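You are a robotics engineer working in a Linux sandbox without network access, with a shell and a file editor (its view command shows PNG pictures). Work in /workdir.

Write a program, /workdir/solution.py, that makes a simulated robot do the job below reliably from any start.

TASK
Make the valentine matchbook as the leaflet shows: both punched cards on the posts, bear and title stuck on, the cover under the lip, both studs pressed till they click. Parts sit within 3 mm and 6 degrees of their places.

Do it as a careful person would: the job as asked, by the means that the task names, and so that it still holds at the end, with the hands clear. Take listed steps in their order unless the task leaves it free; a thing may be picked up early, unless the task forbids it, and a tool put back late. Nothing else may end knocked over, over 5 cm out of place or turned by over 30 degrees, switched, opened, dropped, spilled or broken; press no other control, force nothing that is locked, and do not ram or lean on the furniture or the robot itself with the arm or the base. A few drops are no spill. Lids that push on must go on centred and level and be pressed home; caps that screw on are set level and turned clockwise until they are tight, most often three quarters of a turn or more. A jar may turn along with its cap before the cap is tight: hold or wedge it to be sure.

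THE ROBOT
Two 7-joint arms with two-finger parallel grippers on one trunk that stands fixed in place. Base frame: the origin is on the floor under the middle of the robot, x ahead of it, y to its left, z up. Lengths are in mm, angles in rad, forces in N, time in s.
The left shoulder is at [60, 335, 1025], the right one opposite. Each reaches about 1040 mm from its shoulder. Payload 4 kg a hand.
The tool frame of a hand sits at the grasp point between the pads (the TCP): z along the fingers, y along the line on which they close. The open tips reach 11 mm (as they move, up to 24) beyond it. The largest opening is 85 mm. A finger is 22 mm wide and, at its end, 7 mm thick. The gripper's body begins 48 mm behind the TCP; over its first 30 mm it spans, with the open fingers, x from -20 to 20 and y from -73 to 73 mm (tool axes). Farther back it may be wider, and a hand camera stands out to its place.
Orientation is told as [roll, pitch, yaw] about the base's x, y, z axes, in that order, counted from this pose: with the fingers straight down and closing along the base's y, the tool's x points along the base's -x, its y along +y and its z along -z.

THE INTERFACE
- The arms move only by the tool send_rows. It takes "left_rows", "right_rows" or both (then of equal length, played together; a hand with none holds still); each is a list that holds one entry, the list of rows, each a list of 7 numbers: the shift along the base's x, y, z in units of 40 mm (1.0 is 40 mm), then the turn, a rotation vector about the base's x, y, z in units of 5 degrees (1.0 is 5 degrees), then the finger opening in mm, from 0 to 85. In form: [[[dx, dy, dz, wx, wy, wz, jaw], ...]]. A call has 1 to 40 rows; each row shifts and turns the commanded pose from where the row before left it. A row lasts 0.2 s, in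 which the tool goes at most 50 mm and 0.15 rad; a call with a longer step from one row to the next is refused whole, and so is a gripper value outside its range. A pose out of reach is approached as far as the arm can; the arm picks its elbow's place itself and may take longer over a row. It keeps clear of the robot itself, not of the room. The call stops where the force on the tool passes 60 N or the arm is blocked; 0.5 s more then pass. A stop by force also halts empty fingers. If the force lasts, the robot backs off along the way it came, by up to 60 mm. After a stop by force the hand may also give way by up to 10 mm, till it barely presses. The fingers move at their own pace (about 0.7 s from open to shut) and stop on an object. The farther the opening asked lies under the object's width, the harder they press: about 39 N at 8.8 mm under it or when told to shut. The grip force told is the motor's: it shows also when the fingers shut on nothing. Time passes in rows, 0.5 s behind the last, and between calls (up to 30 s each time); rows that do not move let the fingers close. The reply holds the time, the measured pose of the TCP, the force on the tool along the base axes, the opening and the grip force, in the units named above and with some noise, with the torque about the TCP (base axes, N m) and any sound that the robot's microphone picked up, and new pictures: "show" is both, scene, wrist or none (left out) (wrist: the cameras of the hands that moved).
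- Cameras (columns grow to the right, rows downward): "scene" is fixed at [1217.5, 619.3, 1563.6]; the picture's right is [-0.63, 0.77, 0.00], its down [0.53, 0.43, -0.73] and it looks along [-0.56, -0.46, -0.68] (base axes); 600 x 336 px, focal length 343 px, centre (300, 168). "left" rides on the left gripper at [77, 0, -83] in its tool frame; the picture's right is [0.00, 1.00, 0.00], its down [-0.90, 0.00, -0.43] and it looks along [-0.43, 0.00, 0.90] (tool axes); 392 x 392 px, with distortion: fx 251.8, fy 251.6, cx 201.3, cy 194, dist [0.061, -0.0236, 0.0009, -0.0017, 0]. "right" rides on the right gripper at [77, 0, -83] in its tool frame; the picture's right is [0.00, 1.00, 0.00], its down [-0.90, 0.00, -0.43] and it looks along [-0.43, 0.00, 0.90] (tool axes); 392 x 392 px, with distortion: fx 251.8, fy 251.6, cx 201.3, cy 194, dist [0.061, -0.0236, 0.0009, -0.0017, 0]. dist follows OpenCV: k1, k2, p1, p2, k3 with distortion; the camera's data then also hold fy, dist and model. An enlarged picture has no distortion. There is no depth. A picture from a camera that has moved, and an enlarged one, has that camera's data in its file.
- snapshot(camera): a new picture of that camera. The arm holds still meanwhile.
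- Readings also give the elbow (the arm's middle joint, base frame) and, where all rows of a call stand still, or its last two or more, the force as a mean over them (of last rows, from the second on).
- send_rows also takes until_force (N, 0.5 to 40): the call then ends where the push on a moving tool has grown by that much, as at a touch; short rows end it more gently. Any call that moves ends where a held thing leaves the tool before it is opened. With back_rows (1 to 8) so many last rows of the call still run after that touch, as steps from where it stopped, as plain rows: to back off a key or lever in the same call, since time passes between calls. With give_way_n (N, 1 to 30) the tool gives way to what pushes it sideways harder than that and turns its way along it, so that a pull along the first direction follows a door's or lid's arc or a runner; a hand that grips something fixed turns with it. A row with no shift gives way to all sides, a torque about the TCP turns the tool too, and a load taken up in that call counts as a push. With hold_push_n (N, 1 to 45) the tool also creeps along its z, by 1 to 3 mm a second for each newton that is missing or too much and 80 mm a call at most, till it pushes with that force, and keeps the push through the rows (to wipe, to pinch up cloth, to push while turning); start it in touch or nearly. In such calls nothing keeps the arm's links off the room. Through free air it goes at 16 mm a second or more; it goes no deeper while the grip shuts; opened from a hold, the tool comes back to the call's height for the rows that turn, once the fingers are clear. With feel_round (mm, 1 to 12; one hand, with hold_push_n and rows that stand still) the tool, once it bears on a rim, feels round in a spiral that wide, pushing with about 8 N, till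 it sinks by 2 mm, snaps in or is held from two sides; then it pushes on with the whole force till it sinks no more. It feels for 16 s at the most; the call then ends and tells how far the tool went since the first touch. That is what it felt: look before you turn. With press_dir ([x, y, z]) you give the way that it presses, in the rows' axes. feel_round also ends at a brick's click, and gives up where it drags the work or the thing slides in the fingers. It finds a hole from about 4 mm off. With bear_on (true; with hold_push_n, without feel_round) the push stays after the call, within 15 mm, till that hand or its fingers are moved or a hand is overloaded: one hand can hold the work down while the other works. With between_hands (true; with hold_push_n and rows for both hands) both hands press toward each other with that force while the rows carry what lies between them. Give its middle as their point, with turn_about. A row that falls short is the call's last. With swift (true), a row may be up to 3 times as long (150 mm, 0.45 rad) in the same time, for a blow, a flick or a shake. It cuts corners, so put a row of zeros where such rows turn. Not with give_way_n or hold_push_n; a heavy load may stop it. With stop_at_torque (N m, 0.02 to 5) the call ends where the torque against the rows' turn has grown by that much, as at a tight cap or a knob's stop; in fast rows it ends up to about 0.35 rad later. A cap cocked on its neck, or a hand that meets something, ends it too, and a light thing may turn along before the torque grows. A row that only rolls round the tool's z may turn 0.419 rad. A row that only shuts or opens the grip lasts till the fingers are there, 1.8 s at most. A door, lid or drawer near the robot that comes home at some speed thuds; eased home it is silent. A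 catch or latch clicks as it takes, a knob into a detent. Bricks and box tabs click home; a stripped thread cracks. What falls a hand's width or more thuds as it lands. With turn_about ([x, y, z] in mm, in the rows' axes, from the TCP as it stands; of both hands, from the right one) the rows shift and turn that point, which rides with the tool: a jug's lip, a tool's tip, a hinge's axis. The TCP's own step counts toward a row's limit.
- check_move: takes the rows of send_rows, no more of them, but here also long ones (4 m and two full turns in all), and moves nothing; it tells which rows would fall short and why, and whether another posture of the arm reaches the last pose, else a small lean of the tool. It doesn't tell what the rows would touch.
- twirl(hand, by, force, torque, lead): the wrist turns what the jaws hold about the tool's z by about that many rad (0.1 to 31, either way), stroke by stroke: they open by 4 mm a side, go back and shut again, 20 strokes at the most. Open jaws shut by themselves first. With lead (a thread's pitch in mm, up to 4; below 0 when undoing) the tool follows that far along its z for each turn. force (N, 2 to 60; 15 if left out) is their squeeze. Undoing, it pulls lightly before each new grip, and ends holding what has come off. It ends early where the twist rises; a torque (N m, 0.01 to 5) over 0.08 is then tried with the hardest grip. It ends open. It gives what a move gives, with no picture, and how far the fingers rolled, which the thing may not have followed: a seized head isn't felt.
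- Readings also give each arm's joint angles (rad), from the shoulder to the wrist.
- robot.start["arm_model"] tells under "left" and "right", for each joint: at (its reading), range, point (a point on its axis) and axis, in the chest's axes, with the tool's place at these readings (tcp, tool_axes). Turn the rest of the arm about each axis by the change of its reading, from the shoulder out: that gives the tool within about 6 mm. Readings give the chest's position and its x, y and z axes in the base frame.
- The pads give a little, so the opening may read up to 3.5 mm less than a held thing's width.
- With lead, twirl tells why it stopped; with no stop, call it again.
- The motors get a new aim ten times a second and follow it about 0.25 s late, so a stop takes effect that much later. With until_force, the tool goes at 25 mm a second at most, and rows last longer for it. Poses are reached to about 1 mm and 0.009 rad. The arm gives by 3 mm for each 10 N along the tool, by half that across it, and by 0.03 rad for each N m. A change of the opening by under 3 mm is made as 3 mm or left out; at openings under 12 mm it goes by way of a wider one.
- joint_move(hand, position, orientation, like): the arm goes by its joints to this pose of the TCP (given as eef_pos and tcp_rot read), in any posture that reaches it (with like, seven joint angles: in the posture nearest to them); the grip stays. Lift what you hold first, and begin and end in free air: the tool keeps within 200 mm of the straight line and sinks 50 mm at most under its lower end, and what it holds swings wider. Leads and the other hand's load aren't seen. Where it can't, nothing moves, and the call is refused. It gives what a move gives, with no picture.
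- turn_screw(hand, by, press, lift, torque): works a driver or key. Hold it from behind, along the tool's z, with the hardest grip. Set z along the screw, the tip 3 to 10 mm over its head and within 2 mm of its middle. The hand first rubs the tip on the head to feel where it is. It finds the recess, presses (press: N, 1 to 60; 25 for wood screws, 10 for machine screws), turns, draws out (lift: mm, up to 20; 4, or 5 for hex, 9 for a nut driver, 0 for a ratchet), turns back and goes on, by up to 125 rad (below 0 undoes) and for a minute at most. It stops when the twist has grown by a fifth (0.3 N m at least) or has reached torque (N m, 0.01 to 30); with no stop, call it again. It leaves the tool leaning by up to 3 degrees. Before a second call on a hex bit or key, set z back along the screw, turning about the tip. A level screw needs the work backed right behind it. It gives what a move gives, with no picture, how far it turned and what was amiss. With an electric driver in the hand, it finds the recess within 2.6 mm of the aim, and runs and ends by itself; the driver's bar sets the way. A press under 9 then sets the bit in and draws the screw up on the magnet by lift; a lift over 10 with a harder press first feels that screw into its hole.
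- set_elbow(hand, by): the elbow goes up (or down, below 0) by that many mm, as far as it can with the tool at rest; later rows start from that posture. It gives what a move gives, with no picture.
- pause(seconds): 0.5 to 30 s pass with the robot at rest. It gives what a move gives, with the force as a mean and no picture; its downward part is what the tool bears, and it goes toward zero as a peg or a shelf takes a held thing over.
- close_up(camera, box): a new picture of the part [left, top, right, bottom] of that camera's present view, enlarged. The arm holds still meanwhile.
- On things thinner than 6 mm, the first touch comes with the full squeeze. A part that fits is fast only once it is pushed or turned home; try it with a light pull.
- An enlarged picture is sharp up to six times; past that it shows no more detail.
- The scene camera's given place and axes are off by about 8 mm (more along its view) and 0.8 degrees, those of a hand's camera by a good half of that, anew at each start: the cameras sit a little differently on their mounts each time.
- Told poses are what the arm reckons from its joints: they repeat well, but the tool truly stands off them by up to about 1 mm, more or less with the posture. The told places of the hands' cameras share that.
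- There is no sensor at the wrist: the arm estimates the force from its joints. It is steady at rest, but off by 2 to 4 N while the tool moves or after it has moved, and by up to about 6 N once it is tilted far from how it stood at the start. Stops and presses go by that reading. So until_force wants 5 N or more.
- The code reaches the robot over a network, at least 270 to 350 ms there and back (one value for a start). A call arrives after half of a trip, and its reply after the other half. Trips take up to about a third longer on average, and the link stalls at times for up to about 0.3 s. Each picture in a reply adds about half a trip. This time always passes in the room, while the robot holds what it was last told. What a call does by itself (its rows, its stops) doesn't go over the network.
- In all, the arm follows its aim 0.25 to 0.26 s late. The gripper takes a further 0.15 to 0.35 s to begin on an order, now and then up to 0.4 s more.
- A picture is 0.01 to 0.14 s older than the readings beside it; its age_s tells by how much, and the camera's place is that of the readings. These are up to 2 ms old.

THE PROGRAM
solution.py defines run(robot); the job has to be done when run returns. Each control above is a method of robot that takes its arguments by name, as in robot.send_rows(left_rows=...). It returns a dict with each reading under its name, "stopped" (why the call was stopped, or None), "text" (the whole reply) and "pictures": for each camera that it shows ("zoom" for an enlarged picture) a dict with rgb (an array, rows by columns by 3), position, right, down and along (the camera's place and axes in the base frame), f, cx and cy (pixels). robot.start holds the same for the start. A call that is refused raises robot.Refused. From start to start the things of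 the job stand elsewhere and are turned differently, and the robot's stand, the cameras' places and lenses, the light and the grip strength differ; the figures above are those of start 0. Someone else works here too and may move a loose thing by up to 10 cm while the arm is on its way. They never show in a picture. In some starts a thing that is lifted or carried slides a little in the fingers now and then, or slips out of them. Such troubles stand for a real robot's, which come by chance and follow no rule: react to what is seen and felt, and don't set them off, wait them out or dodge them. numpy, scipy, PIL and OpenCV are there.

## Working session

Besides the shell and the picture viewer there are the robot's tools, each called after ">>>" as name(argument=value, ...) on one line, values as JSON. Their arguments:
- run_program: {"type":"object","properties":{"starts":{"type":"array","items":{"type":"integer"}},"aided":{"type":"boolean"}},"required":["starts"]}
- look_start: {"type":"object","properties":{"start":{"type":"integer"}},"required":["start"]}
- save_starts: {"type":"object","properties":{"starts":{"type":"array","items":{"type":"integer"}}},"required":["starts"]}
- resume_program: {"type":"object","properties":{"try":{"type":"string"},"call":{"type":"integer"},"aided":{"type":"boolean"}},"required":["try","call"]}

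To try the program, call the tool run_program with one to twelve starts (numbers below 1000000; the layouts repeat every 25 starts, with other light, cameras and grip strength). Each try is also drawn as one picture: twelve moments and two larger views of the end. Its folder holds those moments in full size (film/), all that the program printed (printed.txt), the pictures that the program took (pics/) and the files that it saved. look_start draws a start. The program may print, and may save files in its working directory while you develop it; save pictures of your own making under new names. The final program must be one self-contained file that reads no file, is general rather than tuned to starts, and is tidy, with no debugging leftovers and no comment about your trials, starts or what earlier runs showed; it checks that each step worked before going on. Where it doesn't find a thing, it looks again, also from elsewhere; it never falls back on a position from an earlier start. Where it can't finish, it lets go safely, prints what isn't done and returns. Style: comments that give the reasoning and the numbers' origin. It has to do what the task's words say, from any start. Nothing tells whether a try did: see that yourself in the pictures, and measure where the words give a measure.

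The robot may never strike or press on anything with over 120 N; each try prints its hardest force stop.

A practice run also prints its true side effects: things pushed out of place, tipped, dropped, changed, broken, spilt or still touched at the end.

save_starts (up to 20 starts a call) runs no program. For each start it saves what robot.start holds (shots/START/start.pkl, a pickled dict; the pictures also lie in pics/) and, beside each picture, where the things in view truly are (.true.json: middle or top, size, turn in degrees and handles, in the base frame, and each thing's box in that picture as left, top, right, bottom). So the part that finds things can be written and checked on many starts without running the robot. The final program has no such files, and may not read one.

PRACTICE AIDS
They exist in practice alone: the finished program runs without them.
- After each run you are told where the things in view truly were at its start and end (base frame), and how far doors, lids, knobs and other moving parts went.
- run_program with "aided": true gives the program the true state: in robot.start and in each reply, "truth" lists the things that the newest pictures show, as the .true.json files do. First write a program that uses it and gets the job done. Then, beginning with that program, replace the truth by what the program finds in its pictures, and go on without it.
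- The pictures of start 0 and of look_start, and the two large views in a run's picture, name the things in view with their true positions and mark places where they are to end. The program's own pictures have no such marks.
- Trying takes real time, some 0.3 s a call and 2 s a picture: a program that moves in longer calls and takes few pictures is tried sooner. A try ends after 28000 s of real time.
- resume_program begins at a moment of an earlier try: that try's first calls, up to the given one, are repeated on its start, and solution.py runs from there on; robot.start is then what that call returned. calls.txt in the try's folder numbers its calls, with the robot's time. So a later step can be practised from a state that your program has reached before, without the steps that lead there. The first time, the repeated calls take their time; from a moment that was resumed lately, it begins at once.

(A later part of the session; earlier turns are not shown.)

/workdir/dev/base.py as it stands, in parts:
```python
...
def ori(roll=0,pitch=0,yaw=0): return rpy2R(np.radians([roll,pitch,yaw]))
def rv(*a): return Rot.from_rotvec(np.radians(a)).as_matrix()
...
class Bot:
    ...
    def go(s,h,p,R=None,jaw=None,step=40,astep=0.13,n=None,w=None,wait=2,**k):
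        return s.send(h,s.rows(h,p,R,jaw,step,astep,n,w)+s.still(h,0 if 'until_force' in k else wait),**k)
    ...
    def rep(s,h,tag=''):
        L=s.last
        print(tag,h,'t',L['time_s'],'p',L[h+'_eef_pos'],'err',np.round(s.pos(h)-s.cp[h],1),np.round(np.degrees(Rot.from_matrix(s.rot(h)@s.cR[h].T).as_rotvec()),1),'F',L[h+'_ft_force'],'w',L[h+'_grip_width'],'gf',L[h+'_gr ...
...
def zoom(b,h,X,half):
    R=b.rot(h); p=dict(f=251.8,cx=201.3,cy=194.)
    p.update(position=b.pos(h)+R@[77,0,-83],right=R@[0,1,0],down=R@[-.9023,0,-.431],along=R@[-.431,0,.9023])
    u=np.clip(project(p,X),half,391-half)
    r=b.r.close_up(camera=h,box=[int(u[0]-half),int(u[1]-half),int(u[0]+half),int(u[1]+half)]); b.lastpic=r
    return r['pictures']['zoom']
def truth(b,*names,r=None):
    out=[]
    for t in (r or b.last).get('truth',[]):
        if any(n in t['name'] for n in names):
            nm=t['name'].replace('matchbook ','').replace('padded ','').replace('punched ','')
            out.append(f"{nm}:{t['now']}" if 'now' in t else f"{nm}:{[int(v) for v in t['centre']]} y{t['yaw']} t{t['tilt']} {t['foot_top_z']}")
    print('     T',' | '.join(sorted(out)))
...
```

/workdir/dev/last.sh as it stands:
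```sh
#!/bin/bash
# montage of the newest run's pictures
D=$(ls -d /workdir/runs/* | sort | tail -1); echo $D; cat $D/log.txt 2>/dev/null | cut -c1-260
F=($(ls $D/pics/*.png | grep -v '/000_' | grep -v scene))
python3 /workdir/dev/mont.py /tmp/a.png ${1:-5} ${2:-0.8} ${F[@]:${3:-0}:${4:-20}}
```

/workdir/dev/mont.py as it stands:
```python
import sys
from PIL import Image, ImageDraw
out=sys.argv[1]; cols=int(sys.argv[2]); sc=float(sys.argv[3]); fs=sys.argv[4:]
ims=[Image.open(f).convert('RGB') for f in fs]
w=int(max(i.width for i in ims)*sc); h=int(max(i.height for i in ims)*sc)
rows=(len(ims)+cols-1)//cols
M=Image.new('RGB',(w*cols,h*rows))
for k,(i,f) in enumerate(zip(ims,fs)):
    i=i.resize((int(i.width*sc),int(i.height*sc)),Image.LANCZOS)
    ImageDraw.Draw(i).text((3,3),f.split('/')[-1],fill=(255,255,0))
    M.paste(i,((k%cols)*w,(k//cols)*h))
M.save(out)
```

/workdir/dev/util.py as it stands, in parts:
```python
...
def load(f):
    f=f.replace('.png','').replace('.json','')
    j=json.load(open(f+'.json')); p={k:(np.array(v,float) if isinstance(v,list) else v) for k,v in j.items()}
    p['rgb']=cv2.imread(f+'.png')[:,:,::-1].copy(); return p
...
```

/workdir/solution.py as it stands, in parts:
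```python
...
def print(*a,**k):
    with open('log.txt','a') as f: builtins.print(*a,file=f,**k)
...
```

```bash
cd /workdir && for r in 008 009 010; do echo == $r; sed -n '/^def run/,$p' runs/${r}_start0/solution.py; cat runs/${r}_start0/log.txt 2>/dev/null | cut -c1-220 | tail -22; done; cat shots/0/pics/000_scene.true.json | python3 -c "
import json,sys
d=json.load(sys.stdin)
for t in (d if isinstance(d,list) else d['things']): print(t)
" | cut -c1-400
```

```text
== 008
def run(robot):
    b=Bot(robot); h='left'
    b.go(h,[600,130,900],w=np.radians([0,0,270]))
    card(b,h,675,155,-2,'blue',7)
    b.go(h,[560,200,900])
    b.go('right',[640,-275,900],ori(0,0,-90))
    card(b,'right',675,-275,2,'pink',6)
    b.go('right',[560,-275,900])
    R=ori(0,0,-90)
    b.go(h,[580,138.5,830],R,jaw=40); zoom(b,h,[580,138.5,772],60)
    P=[580,135,770.2+tip(26)]; b.go(h,P,R,step=10); fine(b,h,P,R,log=True); zoom(b,h,[580,138.5,772],65)
    b.go(h,b.cp[h],jaw=22,n=4); b.rep(h); zoom(b,h,[580,138.5,772],65); truth(b,'bear',r=b.lastpic)
    b.go(h,b.cp[h]+[0,0,30],step=10); b.go(h,[640,-41.5,825],R,step=25)
    P=[640,-41.5,800]; b.go(h,P,R,step=8); fine(b,h,P,R,log=True); zoom(b,h,[640,-38,776],65); truth(b,'bear',r=b.lastpic)
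    b.go(h,b.cp[h]-[0,0,9],step=1,until_force=5); b.rep(h)
    b.go(h,b.cp[h],jaw=34,n=3);  b.go(h,b.cp[h]+[0,0,15],show='wrist'); truth(b,'bear','card')
    b.go(h,b.cp[h],jaw=0,n=4); b.go(h,b.cp[h]-[0,0,20],step=2,until_force=10); b.rep(h); print(b.last['text'])
    b.go(h,b.cp[h]+[0,0,50],step=10,jaw=0,show='wrist'); truth(b,'bear','card')
    b.go(h,[600,130,900],w=np.radians([0,0,-270]))
 left t 108.2 p [640.3, -42.0, 794.0] err [-0.1  0.   4.5] [-0.1 -0.1  0. ] F [-2.1, 0.3, 6.5] w 0.0 gf 28.7 []
time_s: 108.2
left_eef_pos: [640.3, -42.0, 794.0]
left_tcp_rot: [0.003, -0.002, -1.569]
left_ft_force: [-2.1, 0.3, 6.5]
left_moment: [0.22, 0.09, 0.0]
left_grip_width: 0.0
left_grasp_force: 28.7
left_joint angles: [0.675, 1.171, 0.367, 0.7, -0.347, 1.307, -2.007]
left_elbow: [367.0, 92.0, 1185.9]
right_eef_pos: [560.3, -275.1, 900.8]
right_tcp_rot: [0.002, -0.002, -1.572]
right_ft_force: [2.5, -0.9, 4.2]
right_moment: [0.09, 0.33, -0.04]
right_grip_width: 64.5
right_grasp_force: 0.0
right_joint angles: [-0.241, 0.672, -0.586, 1.513, 0.403, 1.077, 1.133]
right_elbow: [310.0, -398.2, 1356.1]
left joints allow a turn about the tool's z of: [5.411, -1.222]
chest position: [-0.3, 0.0, 1024.8]
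chest axes: [[1.0, 0.0, 0.0002], [0.0, 1.0, 0.0], [-0.0002, 0.0, 1.0]]
     T bear sticker:[581, 139, 771] y-180.0 t0 [770.0, 772.0] | blue card:[639, -27, 770] y180.0 t0 [769.0, 770.0] | decorated library card:[918, -128, 765] y-68.0 t0 [765.0, 765.0] | floral card scrap:[836, -203, 756] y
== 009
def run(robot):
    b=Bot(robot); h='right'
    R=ori(0,0,-90)
    b.go(h,[620,-250,900],R)
    touch(b,h,615,-260,758,0,R); touch(b,h,675,-205,758,58,R); touch(b,h,675,-275,771.2,20,R); touch(b,h,640,-30,769,20,R); touch(b,h,570,-30,758,20,R);touch(b,h,580,-400,750,20,R)
    b.go(h,[560,-250,950],R)
    b.go(h,[500,-40,950],ori(0,0,0),jaw=20)
    b.cam_at('left',[500,-40,930],ori(-60,0,0)@Rot.from_rotvec([0,0,np.radians(-90)]).as_matrix(),200,jaw=85)
    b.rep('left'); zoom(b,'left',[500,-40,930],33)
    b.go(h,[500,-40,950],ori(0,0,-90),jaw=20); zoom(b,'left',[500,-40,930],33)
STOP stopped in row 9 (right hand): the force on the tool changed by as much as was asked; the commanded pose now lies on the row's line, as far along as the tool got
right 615 -260 0 tip z 757.68 vs 758 F [-0.9, -1.1, 2.8] True
STOP stopped in row 10 (right hand): the force on the tool changed by as much as was asked; the commanded pose now lies on the row's line, as far along as the tool got
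right 675 -205 58 tip z 757.73 vs 758 F [0.2, -0.6, 4.8] True
STOP stopped in row 9 (right hand): the force on the tool changed by as much as was asked; the commanded pose now lies on the row's line, as far along as the tool got
right 675 -275 20 tip z 770.96 vs 771.2 F [0.3, -0.2, 5.5] True
STOP stopped in row 8 (right hand): the force on the tool changed by as much as was asked; the commanded pose now lies on the row's line, as far along as the tool got
right 640 -30 20 tip z 768.86 vs 769 F [0.6, 0.2, 5.0] True
STOP stopped in row 9 (right hand): the force on the tool changed by as much as was asked; the commanded pose now lies on the row's line, as far along as the tool got
right 570 -30 20 tip z 757.46 vs 758 F [-0.4, 1.4, 3.7] True
STOP stopped in row 9 (right hand): the force on the tool changed by as much as was asked; the commanded pose now lies on the row's line, as far along as the tool got
right 580 -400 20 tip z 749.86 vs 750 F [1.6, 0.4, 4.6] True
 left t 59.7 p [500.3, 40.2, 986.5] err [ 0.3  0.4 -0.2] [ 0.2  0.1 -0. ] F [0.2, 0.6, 0.5] w 85.3 gf 0.1 []
== 010
def run(robot):
    b=Bot(robot); h='right'
    R=ori(0,0,-88)
    b.go(h,[620,-250,900],R)
    for d in (1.5,2.0,2.5,3,4):
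        b.go(h,[675,-275,800],R,jaw=66); P=[675,-275,770.6+tip(58)-d]
        b.go(h,P,R,step=10); fine(b,h,P,R,tries=2); b.rep(h,'d %.1f'%d)
        b.go(h,b.cp[h],jaw=54,n=4); b.rep(h)
        zoom(b,h,[675+20,-275,770],33); truth(b,'pink p',r=b.lastpic)
        b.go(h,b.cp[h],jaw=66,n=3)
    b.go(h,[560,-250,950],R)
    R=rv(80,0,0)@ori(0,0,-90)
    b.go(h,[450,-60,900],R,jaw=20); b.rep(h)
    b.cam_at('left',[450,-40,897],ori(0,25,0),190,jaw=85)
    b.rep('left'); zoom(b,'left',[450,-40,897],33)
d 1.5 right t 9.4 p [675.2, -274.5, 788.5] err [-0.4  0.6 -0.5] [-0.3 -0.2  0.3] F [0.2, -2.1, 3.6] w 66.3 gf 0.1 []
 right t 11.8 p [675.9, -275.3, 790.7] err [ 0.3 -0.2  1.7] [-0.1 -0.1  0. ] F [0.6, -1.1, 6.3] w 54.3 gf 0.6 []
     T pink card:[674, -275, 771] y-178.0 t1 [770.0, 772.0]
d 2.0 right t 20.0 p [675.7, -274.9, 788.7] err [-0.6  0.2  0.6] [-0.1 -0.2 -0.1] F [0.0, 2.0, 3.5] w 66.3 gf 0.0 []
 right t 22.6 p [675.6, -275.2, 788.3] err [-0.7 -0.1  0.2] [-0.  -0.3 -0.1] F [0.6, 1.6, 3.0] w 54.3 gf 0.1 []
     T pink card:[673, -275, 773] y-178.0 t13 [766.0, 781.0]
d 2.5 right t 30.9 p [674.6, -274.5, 787.9] err [-1.   0.2  0.3] [-0.2 -0.   0.2] F [0.9, 1.0, 3.3] w 66.3 gf 0.0 []
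 right t 33.3 p [674.7, -274.6, 788.0] err [-0.9  0.1  0.4] [-0.2 -0.   0.2] F [0.8, 0.9, 3.4] w 54.3 gf 0.0 []
     T pink card:[673, -275, 773] y-178.0 t12 [766.0, 780.0]
d 3.0 right t 41.5 p [674.6, -274.4, 786.9] err [-0.7  0.5 -0. ] [ 0.1 -0.3  0.2] F [0.2, 0.6, 2.8] w 66.3 gf 0.2 []
 right t 43.9 p [674.7, -274.3, 787.1] err [-0.6  0.6  0.2] [ 0.1 -0.3  0.2] F [0.2, 0.6, 2.8] w 58.0 gf 18.2 []
     T pink card:[675, -275, 771] y-178.0 t0 [770.0, 771.0]
d 4.0 right t 52.1 p [674.9, -275.1, 787.2] err [-0.7 -0.3  0.8] [-0.1  0.1 -0.1] F [-0.1, -0.6, 2.7] w 66.3 gf 0.1 []
 right t 54.5 p [674.8, -275.1, 787.1] err [-0.8 -0.3  0.7] [-0.1  0.1 -0.1] F [0.0, -0.6, 2.9] w 58.0 gf 18.4 []
     T pink card:[675, -275, 771] y-178.0 t0 [770.0, 772.0]
 right t 63.0 p [449.2, -60.0, 900.6] err [-0.8  0.   0.6] [-0.   0.1  0.1] F [0.9, 1.3, 3.8] w 20.3 gf 0.0 []
 left t 65.7 p [482.3, -40.1, 979.1] err [-0.6 -0.1 -0.1] [ 0.1 -0.   0.1] F [-0.3, -0.4, -1.1] w 85.3 gf 0.1 []
{'name': 'blue punched card', 'centre': [675.0, 155.0, 771.0], 'size': [58.0, 96.0, 1.0], 'yaw': 178.0, 'tilt': 0, 'foot_top_z': [770.0, 771.0], 'box': [276, 184, 311, 210]}
{'name': 'pink punched card', 'centre': [675.0, -275.0, 771.0], 'size': [58.0, 96.0, 1.0], 'yaw': -178.0, 'tilt': 0, 'foot_top_z': [770.0, 771.0], 'box': [188, 133, 218, 151]}
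{'name': 'padded bear sticker', 'centre': [580.0, 139.0, 771.0], 'size': [26.0, 65.0, 2.0], 'yaw': -180.0, 'tilt': 0, 'foot_top_z': [770.0, 772.0], 'box': [300, 172, 317, 183]}
{'name': 'padded title sticker', 'centre': [580.0, -295.0, 771.0], 'size': [56.0, 14.0, 2.0], 'yaw': -180.0, 'tilt': 0, 'foot_top_z': [770.0, 772.0], 'box': [213, 123, 226, 132]}
{'name': 'red press stud', 'centre': [496.0, -331.0, 757.0], 'size': [14.0, 14.0, 16.0], 'yaw': -90.0, 'tilt': 90, 'foot_top_z': [748.0, 766.0]}
{'name': 'red press stud', 'centre': [743.0, -141.0, 758.0], 'size': [14.0, 14.0, 16.0], 'yaw': -2.0, 'tilt': 0, 'foot_top_z': [750.0, 766.0]}
{'name': 'matchbook wrap lip', 'centre': [640.0, 41.0, 768.0], 'handles': [[652.0, 44.0, 768.0]], 'moves': 'turns', 'axis': [1.0, 0.0, 0.0], 'pivot': [640.0, 30.0, 768.0], 'now': 0.0, 'shut_open': [90.0, 0.0], 'box': [264, 168, 283, 182]}
{'name': 'matchbook wrap front cover', 'centre': [640.0, -133.0, 768.0], 'handles': [[640.0, -170.0, 768.0]], 'moves': 'turns', 'axis': [-1.0, 0.0, 0.0], 'pivot': [640.0, -89.0, 768.0], 'now': -0.0, 'shut_open': [90.0, 0.0], 'box': [221, 143, 253, 164]}
{'name': 'matchbook wrap foot fold', 'centre': [640.0, 26.0, 768.0], 'moves': 'turns', 'axis': [1.0, 0.0, 0.0], 'pivot': [640.0, 22.0, 768.0], 'now': 0.0, 'shut_open': [90.0, 0.0], 'box': [263, 167, 278, 179]}
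{'name': 'matchbook wrap spine', 'centre': [640.0, -85.0, 768.0], 'moves': 'turns', 'axis': [-1.0, 0.0, 0.0], 'pivot': [640.0, -82.0, 768.0], 'now': -0.0, 'shut_open': [90.0, 0.0]}
{'name': 'matchbook wrap', 'centre': [640.0, -30.0, 768.0], 'size': [70.0, 104.0, 1.0], 'yaw': -180.0, 'tilt': 0, 'foot_top_z': [768.0, 769.0], 'box': [240, 154, 276, 178]}
{'name': 'grey project board', 'centre': [635.0, -60.0, 760.0], 'size': [540.0, 200.0, 20.0], 'yaw': -90.0, 'tilt': 0, 'foot_top_z': [750.0, 770.0], 'box': [182, 122, 333, 222]}
```

```bash
cd /workdir && cat > dev/e1.py <<'EOF'
def run(robot):
    b=Bot(robot); h='left'; b.jaw[h]=22; g='right'
    def z(tag): b.rep(h,tag); b.rep(g,'   '); zoom(b,h,np.array([640,-42,772.]),80); truth(b,'bear','pink p',r=b.lastpic)
    R=rv(60,0,0)@ori(0,0,-90)
    def at(y,zz): return np.array([640,y,zz])-R@[-11,0,24.5]
    b.go(g,at(-130,830),R,jaw=0)
    b.go(g,at(-58,790),R,step=15); z('near')
    b.go(h,[640.3,-41.5,795.6],step=2); z('down')
    b.go(g,at(-58,776),R,step=3); z('776')
    b.go(h,b.cp[h],jaw=28,n=3); z('28')
    b.go(g,at(-58,768),R,step=1,until_force=6); z('press')
    b.go(h,b.cp[h],jaw=40,n=3); z('40')
    b.go(h,b.cp[h]+[0,0,20]); z('up')
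    b.go(g,b.cp[g]+[0,0,10],step=3); z('r up')
    b.go(g,at(-130,850),R)
    b.go(h,[640.3,-41.5,795.8],step=4)
    b.go(h,b.cp[h]+[12,0,0],step=1,until_force=5); z('push')
    b.go(h,b.cp[h]+[-6,0,0],step=1); z('back')
    b.go(h,b.cp[h]+[0,0,20],step=3); z('up')
EOF
cat dev/base.py dev/e1.py > solution.py
```

```text
(no output)
```

>>> resume_program(try="011_start0", call=47, aided=true)

```text
start 0: the program ran to its end; ended at 127 s after 25 calls; force stops 0; side effects: none; picture: runs/014_start0/film.png
truly, at the start (base frame, mm): blue punched card middle [675.0, 155.0, 771.0], turned 178.0 degrees; pink punched card middle [675.0, -275.0, 771.0], turned -178.0 degrees; padded bear sticker middle [580.0, 139.0, 771.0], turned -180.0 degrees; padded title sticker middle [580.0, -295.0, 771.0], turned -180.0 degrees; red press stud middle [496.0, -331.0, 757.0], turned -90.0 degrees; red press stud middle [743.0, -141.0, 758.0], turned -2.0 degrees; matchbook wrap lip middle [640.0, 41.0, 768.0], turned to 0.0 degrees (shut 90.0, open 0.0); matchbook wrap front cover middle [640.0, -133.0, 768.0], turned to -0.0 degrees (shut 90.0, open 0.0); matchbook wrap foot fold middle [640.0, 26.0, 768.0], turned to 0.0 degrees (shut 90.0, open 0.0); matchbook wrap spine middle [640.0, -85.0, 768.0], turned to -0.0 degrees (shut 90.0, open 0.0); matchbook wrap middle [640.0, -30.0, 768.0], turned -180.0 degrees; grey project board middle [635.0, -60.0, 760.0], turned -90.0 degrees
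truly, at the end (base frame, mm): blue punched card middle [641.0, -29.0, 770.0], turned -180.0 degrees; pink punched card middle [641.0, -28.0, 771.0], turned -179.0 degrees; padded bear sticker middle [640.0, -39.0, 773.0], turned 176.0 degrees; red press stud middle [743.0, -141.0, 758.0], turned -2.0 degrees; matchbook wrap middle [641.0, -30.0, 768.0], turned -180.0 degrees; grey project board middle [635.0, -60.0, 760.0], turned -90.0 degrees; matchbook wrap spine middle [641.0, -85.0, 769.0], turned to 0.1 degrees (shut 90.0, open 0.0); matchbook wrap foot fold middle [641.0, 26.0, 769.0], turned to 0.1 degrees (shut 90.0, open 0.0); matchbook wrap lip middle [641.0, 41.0, 769.0], turned to 0.0 degrees (shut 90.0, open 0.0); matchbook wrap front cover middle [641.0, -133.0, 769.0], turned to -0.0 degrees (shut 90.0, open 0.0); floral card scrap middle [836.0, -203.0, 756.0], turned -92.0 degrees; decorated library card middle [918.0, -128.0, 765.0], turned -68.0 degrees; black craft mat middle [949.0, -100.0, 753.0], turned -90.0 degrees; envelope cutout middle [913.0, 135.0, 757.0], turned -90.0 degrees; scoring board middle [970.0, -87.0, 762.0], turned -89.0 degrees; black jar lid middle [963.0, 58.0, 769.0], turned -89.0 degrees
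truly, parts that move: matchbook wrap lip turns from 90 (shut) to 0 (open) degrees: 0 at the start, 0 to 0 on the way, 0 at the end; matchbook wrap front cover turns from 90 (shut) to 0 (open) degrees: -0 at the start, -0 to -0 on the way, -0 at the end; matchbook wrap foot fold turns from 90 (shut) to 0 (open) degrees: 0 at the start, 0 to 0.1 on the way, 0.1 at the end; matchbook wrap spine turns from 90 (shut) to 0 (open) degrees: -0 at the start, -0 to 0.1 on the way, 0.1 at the end
```

```bash
cd /workdir && dev/last.sh 4 1 0 12
```

```text
/workdir/runs/014_start0
near left t 95.2 p [640.1, -41.2, 800.3] err [-0.1  0.1  0.2] [0. 0. 0.] F [-0.1, -0.4, -1.2] w 25.5 gf 16.9 []
    right t 95.2 p [640.1, -73.7, 811.9] err [0.1 0.  0.1] [-0.4 -0.1  0.2] F [1.1, -0.8, 4.2] w 0.0 gf 31.6 []
     T bear sticker:[640, -38, 780] y-180.0 t1 [779.0, 782.0] | pink card:[640, -28, 771] y-180.0 t0 [770.0, 771.0]
down left t 97.5 p [640.2, -41.6, 795.6] err [-0.1 -0.1  0. ] [0. 0. 0.] F [1.1, -0.1, -1.5] w 25.5 gf 17.1 []
    right t 97.5 p [640.1, -73.7, 811.8] err [0.1 0.  0. ] [-0.4 -0.1  0.2] F [1.1, -0.7, 4.2] w 0.0 gf 31.4 []
     T bear sticker:[640, -38, 775] y-180.0 t0 [774.0, 777.0] | pink card:[640, -28, 771] y-180.0 t0 [770.0, 771.0]
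776 left t 100.1 p [640.1, -41.6, 795.5] err [-0.2 -0.1 -0.1] [0. 0. 0.] F [1.2, 0.2, -1.7] w 25.5 gf 17.3 []
    right t 100.1 p [640.1, -73.6, 798.0] err [0.1 0.1 0.2] [-0.4 -0.1  0.1] F [0.8, -0.2, 3.1] w 0.0 gf 28.6 []
     T bear sticker:[640, -38, 775] y-180.0 t0 [774.0, 776.0] | pink card:[640, -28, 771] y-180.0 t0 [770.0, 771.0]
28 left t 102.4 p [640.2, -41.6, 795.6] err [-0.1 -0.1  0. ] [0.  0.  0.3] F [1.6, 0.3, -1.6] w 27.6 gf 0.0 []
    right t 102.4 p [640.0, -73.6, 798.0] err [0.  0.1 0.2] [-0.4 -0.1  0.1] F [0.7, -0.3, 2.7] w 0.0 gf 30.6 []
     T bear sticker:[640, -39, 774] y174.0 t7 [770.0, 777.0] | pink card:[640, -28, 771] y-180.0 t0 [770.0, 771.0]
STOP stopped in row 7 (right hand): the force on the tool changed by as much as was asked; the commanded pose now lies on the row's line, as far along as the tool got
press left t 105.2 p [640.2, -41.6, 795.3] err [-0.1 -0.1 -0.3] [0.  0.  0.3] F [1.8, 0.2, -2.0] w 27.6 gf 0.1 []
    right t 105.2 p [640.2, -73.8, 795.6] err [0. 0. 0.] [0. 0. 0.] F [-0.1, -0.4, 4.2] w 0.0 gf 31.8 []
     T bear sticker:[640, -39, 774] y175.0 t4 [770.0, 778.0] | pink card:[641, -28, 771] y-180.0 t0 [770.0, 771.0]
40 left t 107.9 p [640.2, -41.6, 795.3] err [-0.1 -0.1 -0.3] [0.  0.  0.3] F [1.3, 0.7, -1.4] w 40.3 gf 0.0 []
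    right t 107.9 p [640.1, -73.7, 795.7] err [-0.1  0.1  0.1] [-0.   0.1  0.1] F [-0.3, -0.1, 4.1] w 0.0 gf 31.5 []
     T bear sticker:[639, -39, 774] y175.0 t4 [770.0, 778.0] | pink card:[640, -28, 771] y-179.0 t0 [770.0, 771.0]
up left t 109.8 p [640.7, -41.8, 815.9] err [ 0.4 -0.3  0.3] [-0.1 -0.   0.3] F [-0.4, -0.3, 0.4] w 40.3 gf 0.1 []
    right t 109.8 p [640.1, -73.7, 795.6] err [-0.1  0.1  0. ] [-0.   0.1  0.1] F [-0.4, -0.1, 4.0] w 0.0 gf 31.2 []
     T bear sticker:[639, -39, 774] y175.0 t4 [770.0, 778.0] | pink card:[640, -28, 771] y-179.0 t0 [770.0, 771.0]
r up left t 112.3 p [640.6, -41.7, 815.4] err [ 0.3 -0.2 -0.2] [0.  0.  0.3] F [-0.4, -0.3, 0.4] w 40.3 gf 0.0 []
    right t 112.3 p [639.8, -74.1, 805.4] err [-0.4 -0.3 -0.2] [0. 0. 0.] F [0.1, 0.4, 1.2] w 0.0 gf 31.4 []
     T bear sticker:[639, -39, 773] y175.0 t0 [771.0, 774.0] | pink card:[640, -28, 771] y-179.0 t0 [770.0, 771.0]
push left t 120.0 p [652.1, -41.8, 795.8] err [-0.2 -0.3  0. ] [-0.1 -0.   0.3] F [-0.5, 0.1, 2.3] w 40.8 gf 0.9 []
    right t 120.0 p [639.4, -145.8, 871.4] err [-0.6 -0.1 -0.4] [0.1 0.  0. ] F [0.2, 0.8, 2.5] w 0.0 gf 31.1 []
     T bear sticker:[643, -39, 772] y177.0 t0 [771.0, 774.0] | pink card:[644, -28, 771] y-178.0 t0 [770.0, 771.0]
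back left t 122.9 p [646.2, -41.8, 795.5] err [-0.1 -0.3 -0.3] [0.  0.  0.3] F [-1.1, 0.5, -1.7] w 40.3 gf 0.1 []
    right t 122.9 p [639.4, -145.8, 871.3] err [-0.6 -0.1 -0.5] [0.1 0.  0. ] F [0.2, 0.8, 2.5] w 0.0 gf 30.9 []
     T bear sticker:[640, -39, 773] y176.0 t0 [771.0, 774.0] | pink card:[641, -28, 771] y-179.0 t0 [770.0, 771.0]
up left t 126.0 p [646.8, -41.7, 815.5] err [ 0.5 -0.2 -0.3] [-0.1 -0.   0.3] F [0.1, -1.0, 0.1] w 40.3 gf 0.1 []
    right t 126.0 p [639.4, -145.8, 871.3] err [-0.6 -0.1 -0.5] [0.1 0.  0. ] F [0.1, 0.8, 2.4] w 0.0 gf 31.7 []
     T bear sticker:[640, -39, 773] y176.0 t0 [771.0, 774.0] | pink card:[641, -28, 771] y-179.0 t0 [770.0, 771.0]
```

View /tmp/a.png

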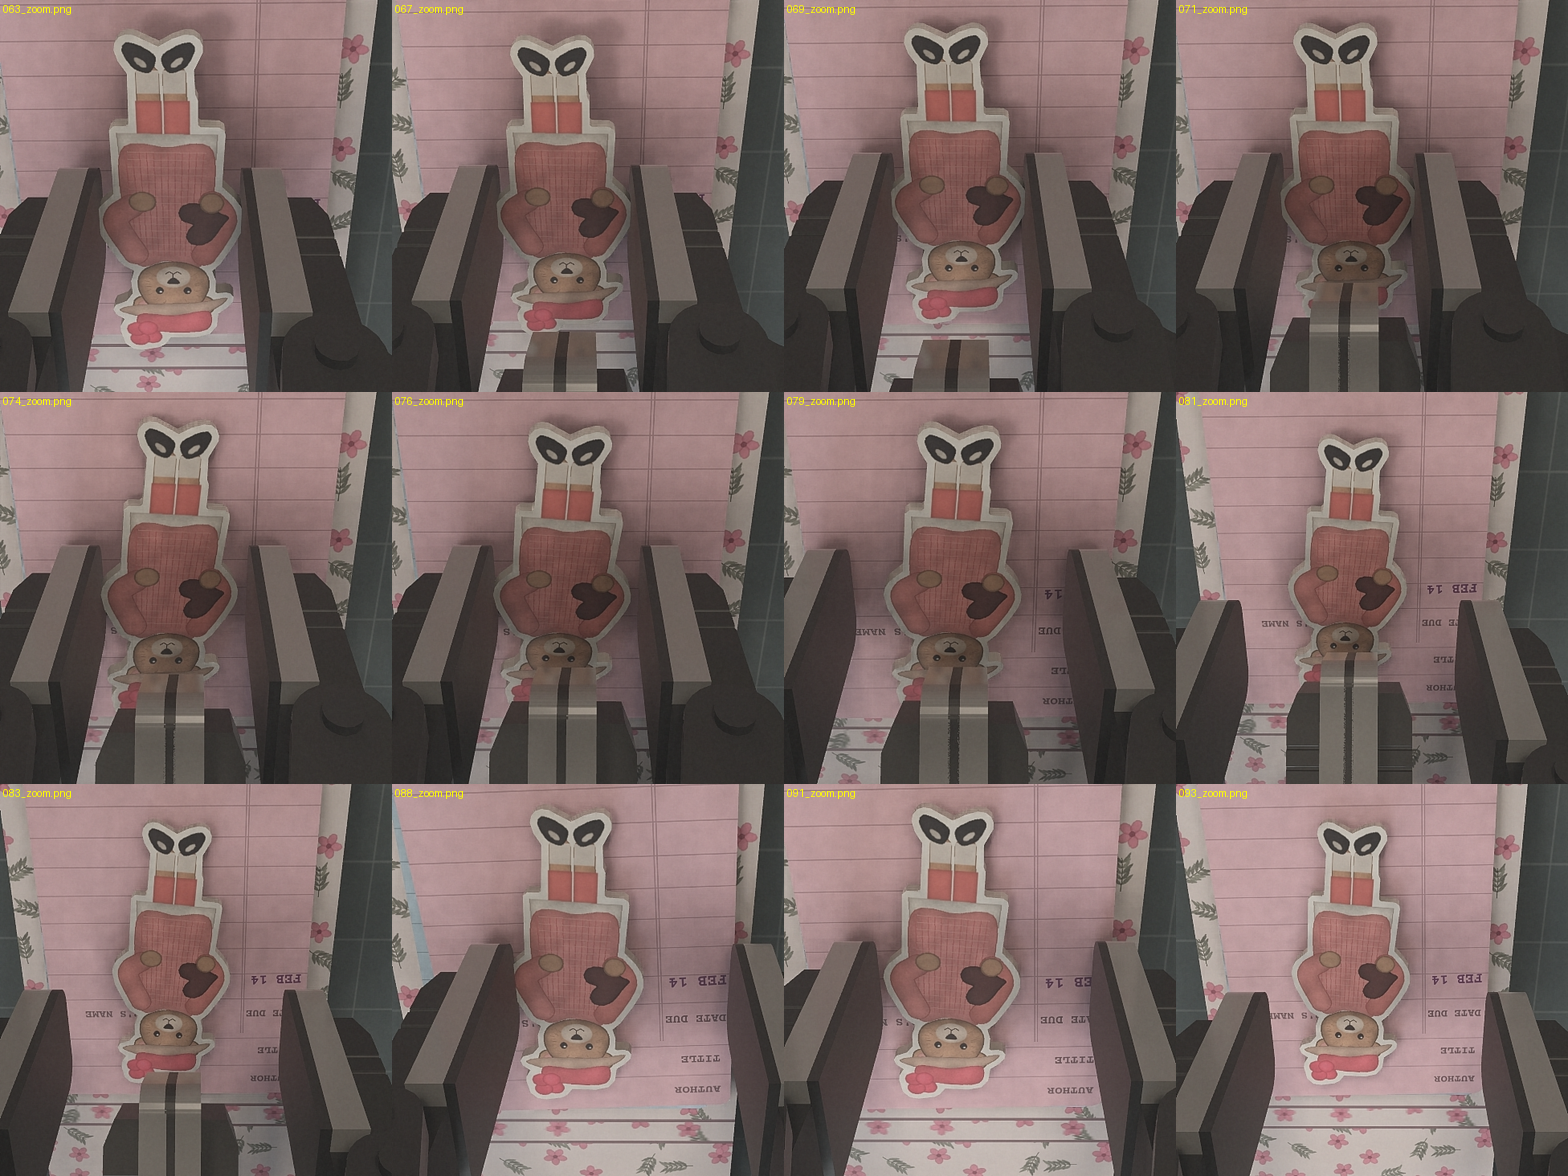

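```bash
cd /workdir && python3 - <<'EOF'
import json,glob,pickle,numpy as np
for s in range(20):
    T={}
    studs=set()
    for f in glob.glob(f'shots/{s}/pics/*.true.json'):
        d=json.load(open(f)); d=d if isinstance(d,list) else d['things']
        for t in d:
            if 'stud' in t['name']: studs.add((tuple(t['centre']),t['tilt'],t['yaw']))
            T[t['name']]=t
    W=np.array(T['matchbook wrap']['centre'])
    st=pickle.load(open(f'shots/{s}/start.pkl','rb'))
    print(s,W[:2],[(tuple(int(v) for v in (np.array(c)-[W[0],W[1],0])),t) for c,t,y in studs], st['chest position'], np.round(st['pictures']['scene']['position']))
EOF
python3 -c "
import pickle
st=pickle.load(open('/workdir/shots/0/start.pkl','rb'))
print(st.keys()); print(st['arm_model'])"
```

```text
0 [640. -30.] [((103, -111, 758), 0), ((-144, -301, 757), 90)] [-0.1, 0.0, 1024.8] [1218.  619. 1564.]
1 [640. -30.] [((82, -26, 766), 0), ((-52, 82, 766), 0)] [0.0, -0.1, 1024.6] [1120.  596. 1642.]
2 [690. -30.] [((-119, -283, 758), 0), ((84, -116, 766), 0)] [-0.0, -0.0, 1024.9] [ 170.  917. 1419.]
3 [690.  20.] [((-72, 40, 766), 0), ((58, -78, 766), 0)] [0.0, 0.1, 1024.8] [ 198.  912. 1549.]
4 [690. -80.] [((83, -64, 766), 0), ((-103, -105, 766), 0)] [0.1, 0.2, 1025.0] [1209. -559. 1401.]
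5 [640. -80.] [((-52, -136, 766), 0), ((-78, 0, 766), 0)] [-0.0, -0.1, 1024.6] [1142. -552. 1457.]
dict_keys(['stopped', 'text', 'time_s', 'left_eef_pos', 'left_tcp_rot', 'left_ft_force', 'left_moment', 'left_grip_width', 'left_grasp_force', 'left_joint angles', 'left_elbow', 'right_eef_pos', 'right_tcp_rot', 'right_ft_force', 'right_moment', 'right_grip_width', 'right_grasp_force', 'right_joint angles', 'right_elbow', 'chest position', 'chest axes', 'pictures', 'arm_model'])
{'left': {'at': [-0.08587, 0.27629, -0.68085, 1.40621, 0.17314, 1.51913, 2.55673], 'range': [[-3.05433, 3.05433], [-2.19911, 2.19911], [-3.05433, 3.05433], [0.03491, 2.53073], [-3.05433, 3.05433], [-2.04204, 2.04204], [-3.05433, 3.05433]], 'point': [[60.0, 330.0, -128.4], [59.5, 335.4, 0.0], [116.2, 346.6, 202.4], [170.0, 346.3, 405.9], [340.1, 226.0, 396.3], [428.1, 167.5, 390.8], [428.1, 167.3, 223.3]], 'axis': [[0.0, 0.0, -1.0], [-0.0857, 0.9963, 0.0], [0.2718, 0.0234, 0.9621], [0.5367, 0.8261, -0.1717], [0.8325, -0.5516, -0.0515], [0.5524, 0.8336, 0.0003], [0.0004, 0.0002, -1.0]], 'slides': [False, False, False, False, False, False, False], 'tcp': [428.2, 167.4, 81.3], 'tool_axes': [[-1.0, 0.0003, -0.0004], [0.0003, 1.0, 0.0001], [0.0004, 0.0002, -1.0]]}, 'right': {'at': [-0.66288, 0.30212, -1.27235, 1.54339, 0.28885, 1.50849, 2.52724], 'range': [[-3.05433, 3.05433], [-2.19911, 2.19911], [-3.05433, 3.05433], [0.03491, 2.53073], [-3.05433, 3.05433], [-2.04204, 2.04204], [-3.05433, 3.05433]], 'point': [[60.0, -330.0, -128.4], [56.7, -334.2, 0.0], [102.1, -377.8, 200.8], [148.0, -411.3, 403.5], [314.6, -286.3, 392.6], [400.9, -225.2, 386.1], [400.9, -224.9, 218.6]], 'axis': [[0.0, 0.0, 1.0], [0.6153, 0.7883, 0.0], [-0.2346, 0.1831, -0.9547], [-0.5384, 0.7933, 0.2844], [-0.8155, -0.5755, 0.0613], [-0.5765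, 0.8171, 0.0002], [-0.0008, -0.0007, 1.0]], 'slides': [False, False, False, False, False, False, False], 'tcp': [401.0, -224.8, 76.6], 'tool_axes': [[-1.0, -0.0001, -0.0008], [-0.0001, 1.0, 0.0007], [0.0008, 0.0007, -1.0]]}}Traceback (most recent call last):
  File "<stdin>", line 10, in <module>
KeyError: 'matchbook wrap'
```

```bash
cd /workdir && python3 - <<'EOF'
import json,glob,pickle,numpy as np
for s in range(20):
    T={}
    studs=set()
    for f in glob.glob(f'shots/{s}/pics/*.true.json'):
        d=json.load(open(f)); d=d if isinstance(d,list) else d['things']
        for t in d:
            if 'stud' in t['name']: studs.add((tuple(t['centre']),t['tilt'],t['yaw']))
            T[t['name']]=t
    W=np.array(T['grey project board']['centre'])+[5,30,0] if 'grey project board' in T else np.zeros(3)
    st=pickle.load(open(f'shots/{s}/start.pkl','rb'))
    print(s,W[:2],[(tuple(int(v) for v in (np.array(c)-[W[0],W[1],0])),t) for c,t,y in studs], np.round(st['pictures']['scene']['position']),np.round(st['left_eef_pos']),np.round(st['right_eef_pos']))
EOF
python3 dev/mont.py /tmp/a.png 4 0.75 $(for s in $(seq 0 19); do echo shots/$s/pics/000_scene.png; done)
```

```text
0 [640. -30.] [((103, -111, 758), 0), ((-144, -301, 757), 90)] [1218.  619. 1564.] [ 428.  167. 1106.] [ 401. -225. 1101.]
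1 [640. -30.] [((82, -26, 766), 0), ((-52, 82, 766), 0)] [1120.  596. 1642.] [ 552.  371. 1001.] [ 436. -145. 1071.]
2 [690. -30.] [((-119, -283, 758), 0), ((84, -116, 766), 0)] [ 170.  917. 1419.] [ 435.  149. 1068.] [ 507. -196. 1038.]
3 [690.  20.] [((-72, 40, 766), 0), ((58, -78, 766), 0)] [ 198.  912. 1549.] [ 462.  285. 1048.] [ 531. -115. 1015.]
4 [690. -80.] [((83, -64, 766), 0), ((-103, -105, 766), 0)] [1209. -559. 1401.] [ 507.  195. 1016.] [ 407. -214. 1107.]
5 [640. -80.] [((-52, -136, 766), 0), ((-78, 0, 766), 0)] [1142. -552. 1457.] [ 510.  187. 1028.] [ 487. -242. 1069.]
6 [0. 0.] [((783, -214, 766), 0)] [-101. -780. 1186.] [ 482.  252. 1083.] [ 332. -546. 1084.]
7 [690. -80.] [((-81, -99, 766), 0), ((-122, 110, 758), 0)] [1284.  714. 1418.] [ 504.  202. 1005.] [ 512. -184. 1004.]
8 [640.  20.] [((87, -246, 766), 0), ((110, 93, 758), 180)] [  88. -637. 1112.] [ 457.  294. 1040.] [ 454.  -72. 1080.]
9 [690. -30.] [((-114, 82, 758), 0), ((-115, -232, 758), 0)] [ 105.  774. 1587.] [ 512.  181. 1017.] [ 429. -167. 1084.]
10 [640. -30.] [((-27, 129, 766), 0), ((-97, 84, 766), 0)] [1236.  739. 1462.] [ 509.  366. 1003.] [ 528. -125. 1010.]
11 [690. -80.] [((79, -60, 766), 0), ((-81, 15, 766), 0)] [1195. -526. 1487.] [ 488.  237. 1013.] [ 494. -226. 1056.]
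12 [690. -30.] [((-56, 21, 766), 0), ((68, -60, 766), 0)] [1299. 1088. 1569.] [ 424.  177. 1084.] [ 449. -103. 1074.]
13 [640. -30.] [((-65, -50, 766), 0), ((-82, 55, 766), 0)] [  37.  806. 1540.] [ 416.  195. 1089.] [ 438. -141. 1068.]
14 [ 690. -130.] [((107, -206, 758), 0), ((-70, 45, 766), 0)] [ 100.  674. 1498.] [ 433.  154. 1080.] [ 470. -274. 1016.]
15 [640.  20.] [((-75, 62, 766), 0), ((23, -165, 766), 0)] [ 119.  871. 1507.] [ 481.  394. 1005.] [ 447. -108. 1099.]
16 [590. -30.] [((-114, -46, 758), 0), ((-28, -168, 766), 0)] [ -12.  770. 1467.] [ 483.  249. 1039.] [ 501. -211. 1021.]
17 [640. -30.] [((-119, -143, 758), 0), ((-55, -160, 765), 90)] [1257. -580. 1169.] [ 485.  245. 1070.] [ 493. -229. 1023.]
18 [640.  20.] [((-61, 75, 766), 0), ((-104, -183, 766), 0)] [ 160.  926. 1496.] [ 469.  275. 1024.] [ 450.  -95. 1053.]
19 [690.  70.] [((-19, -162, 766), 0), ((-58, -72, 766), 0)] [ 125.  895. 1544.] [ 494.  309. 1091.] [ 529. -122. 1005.]
```

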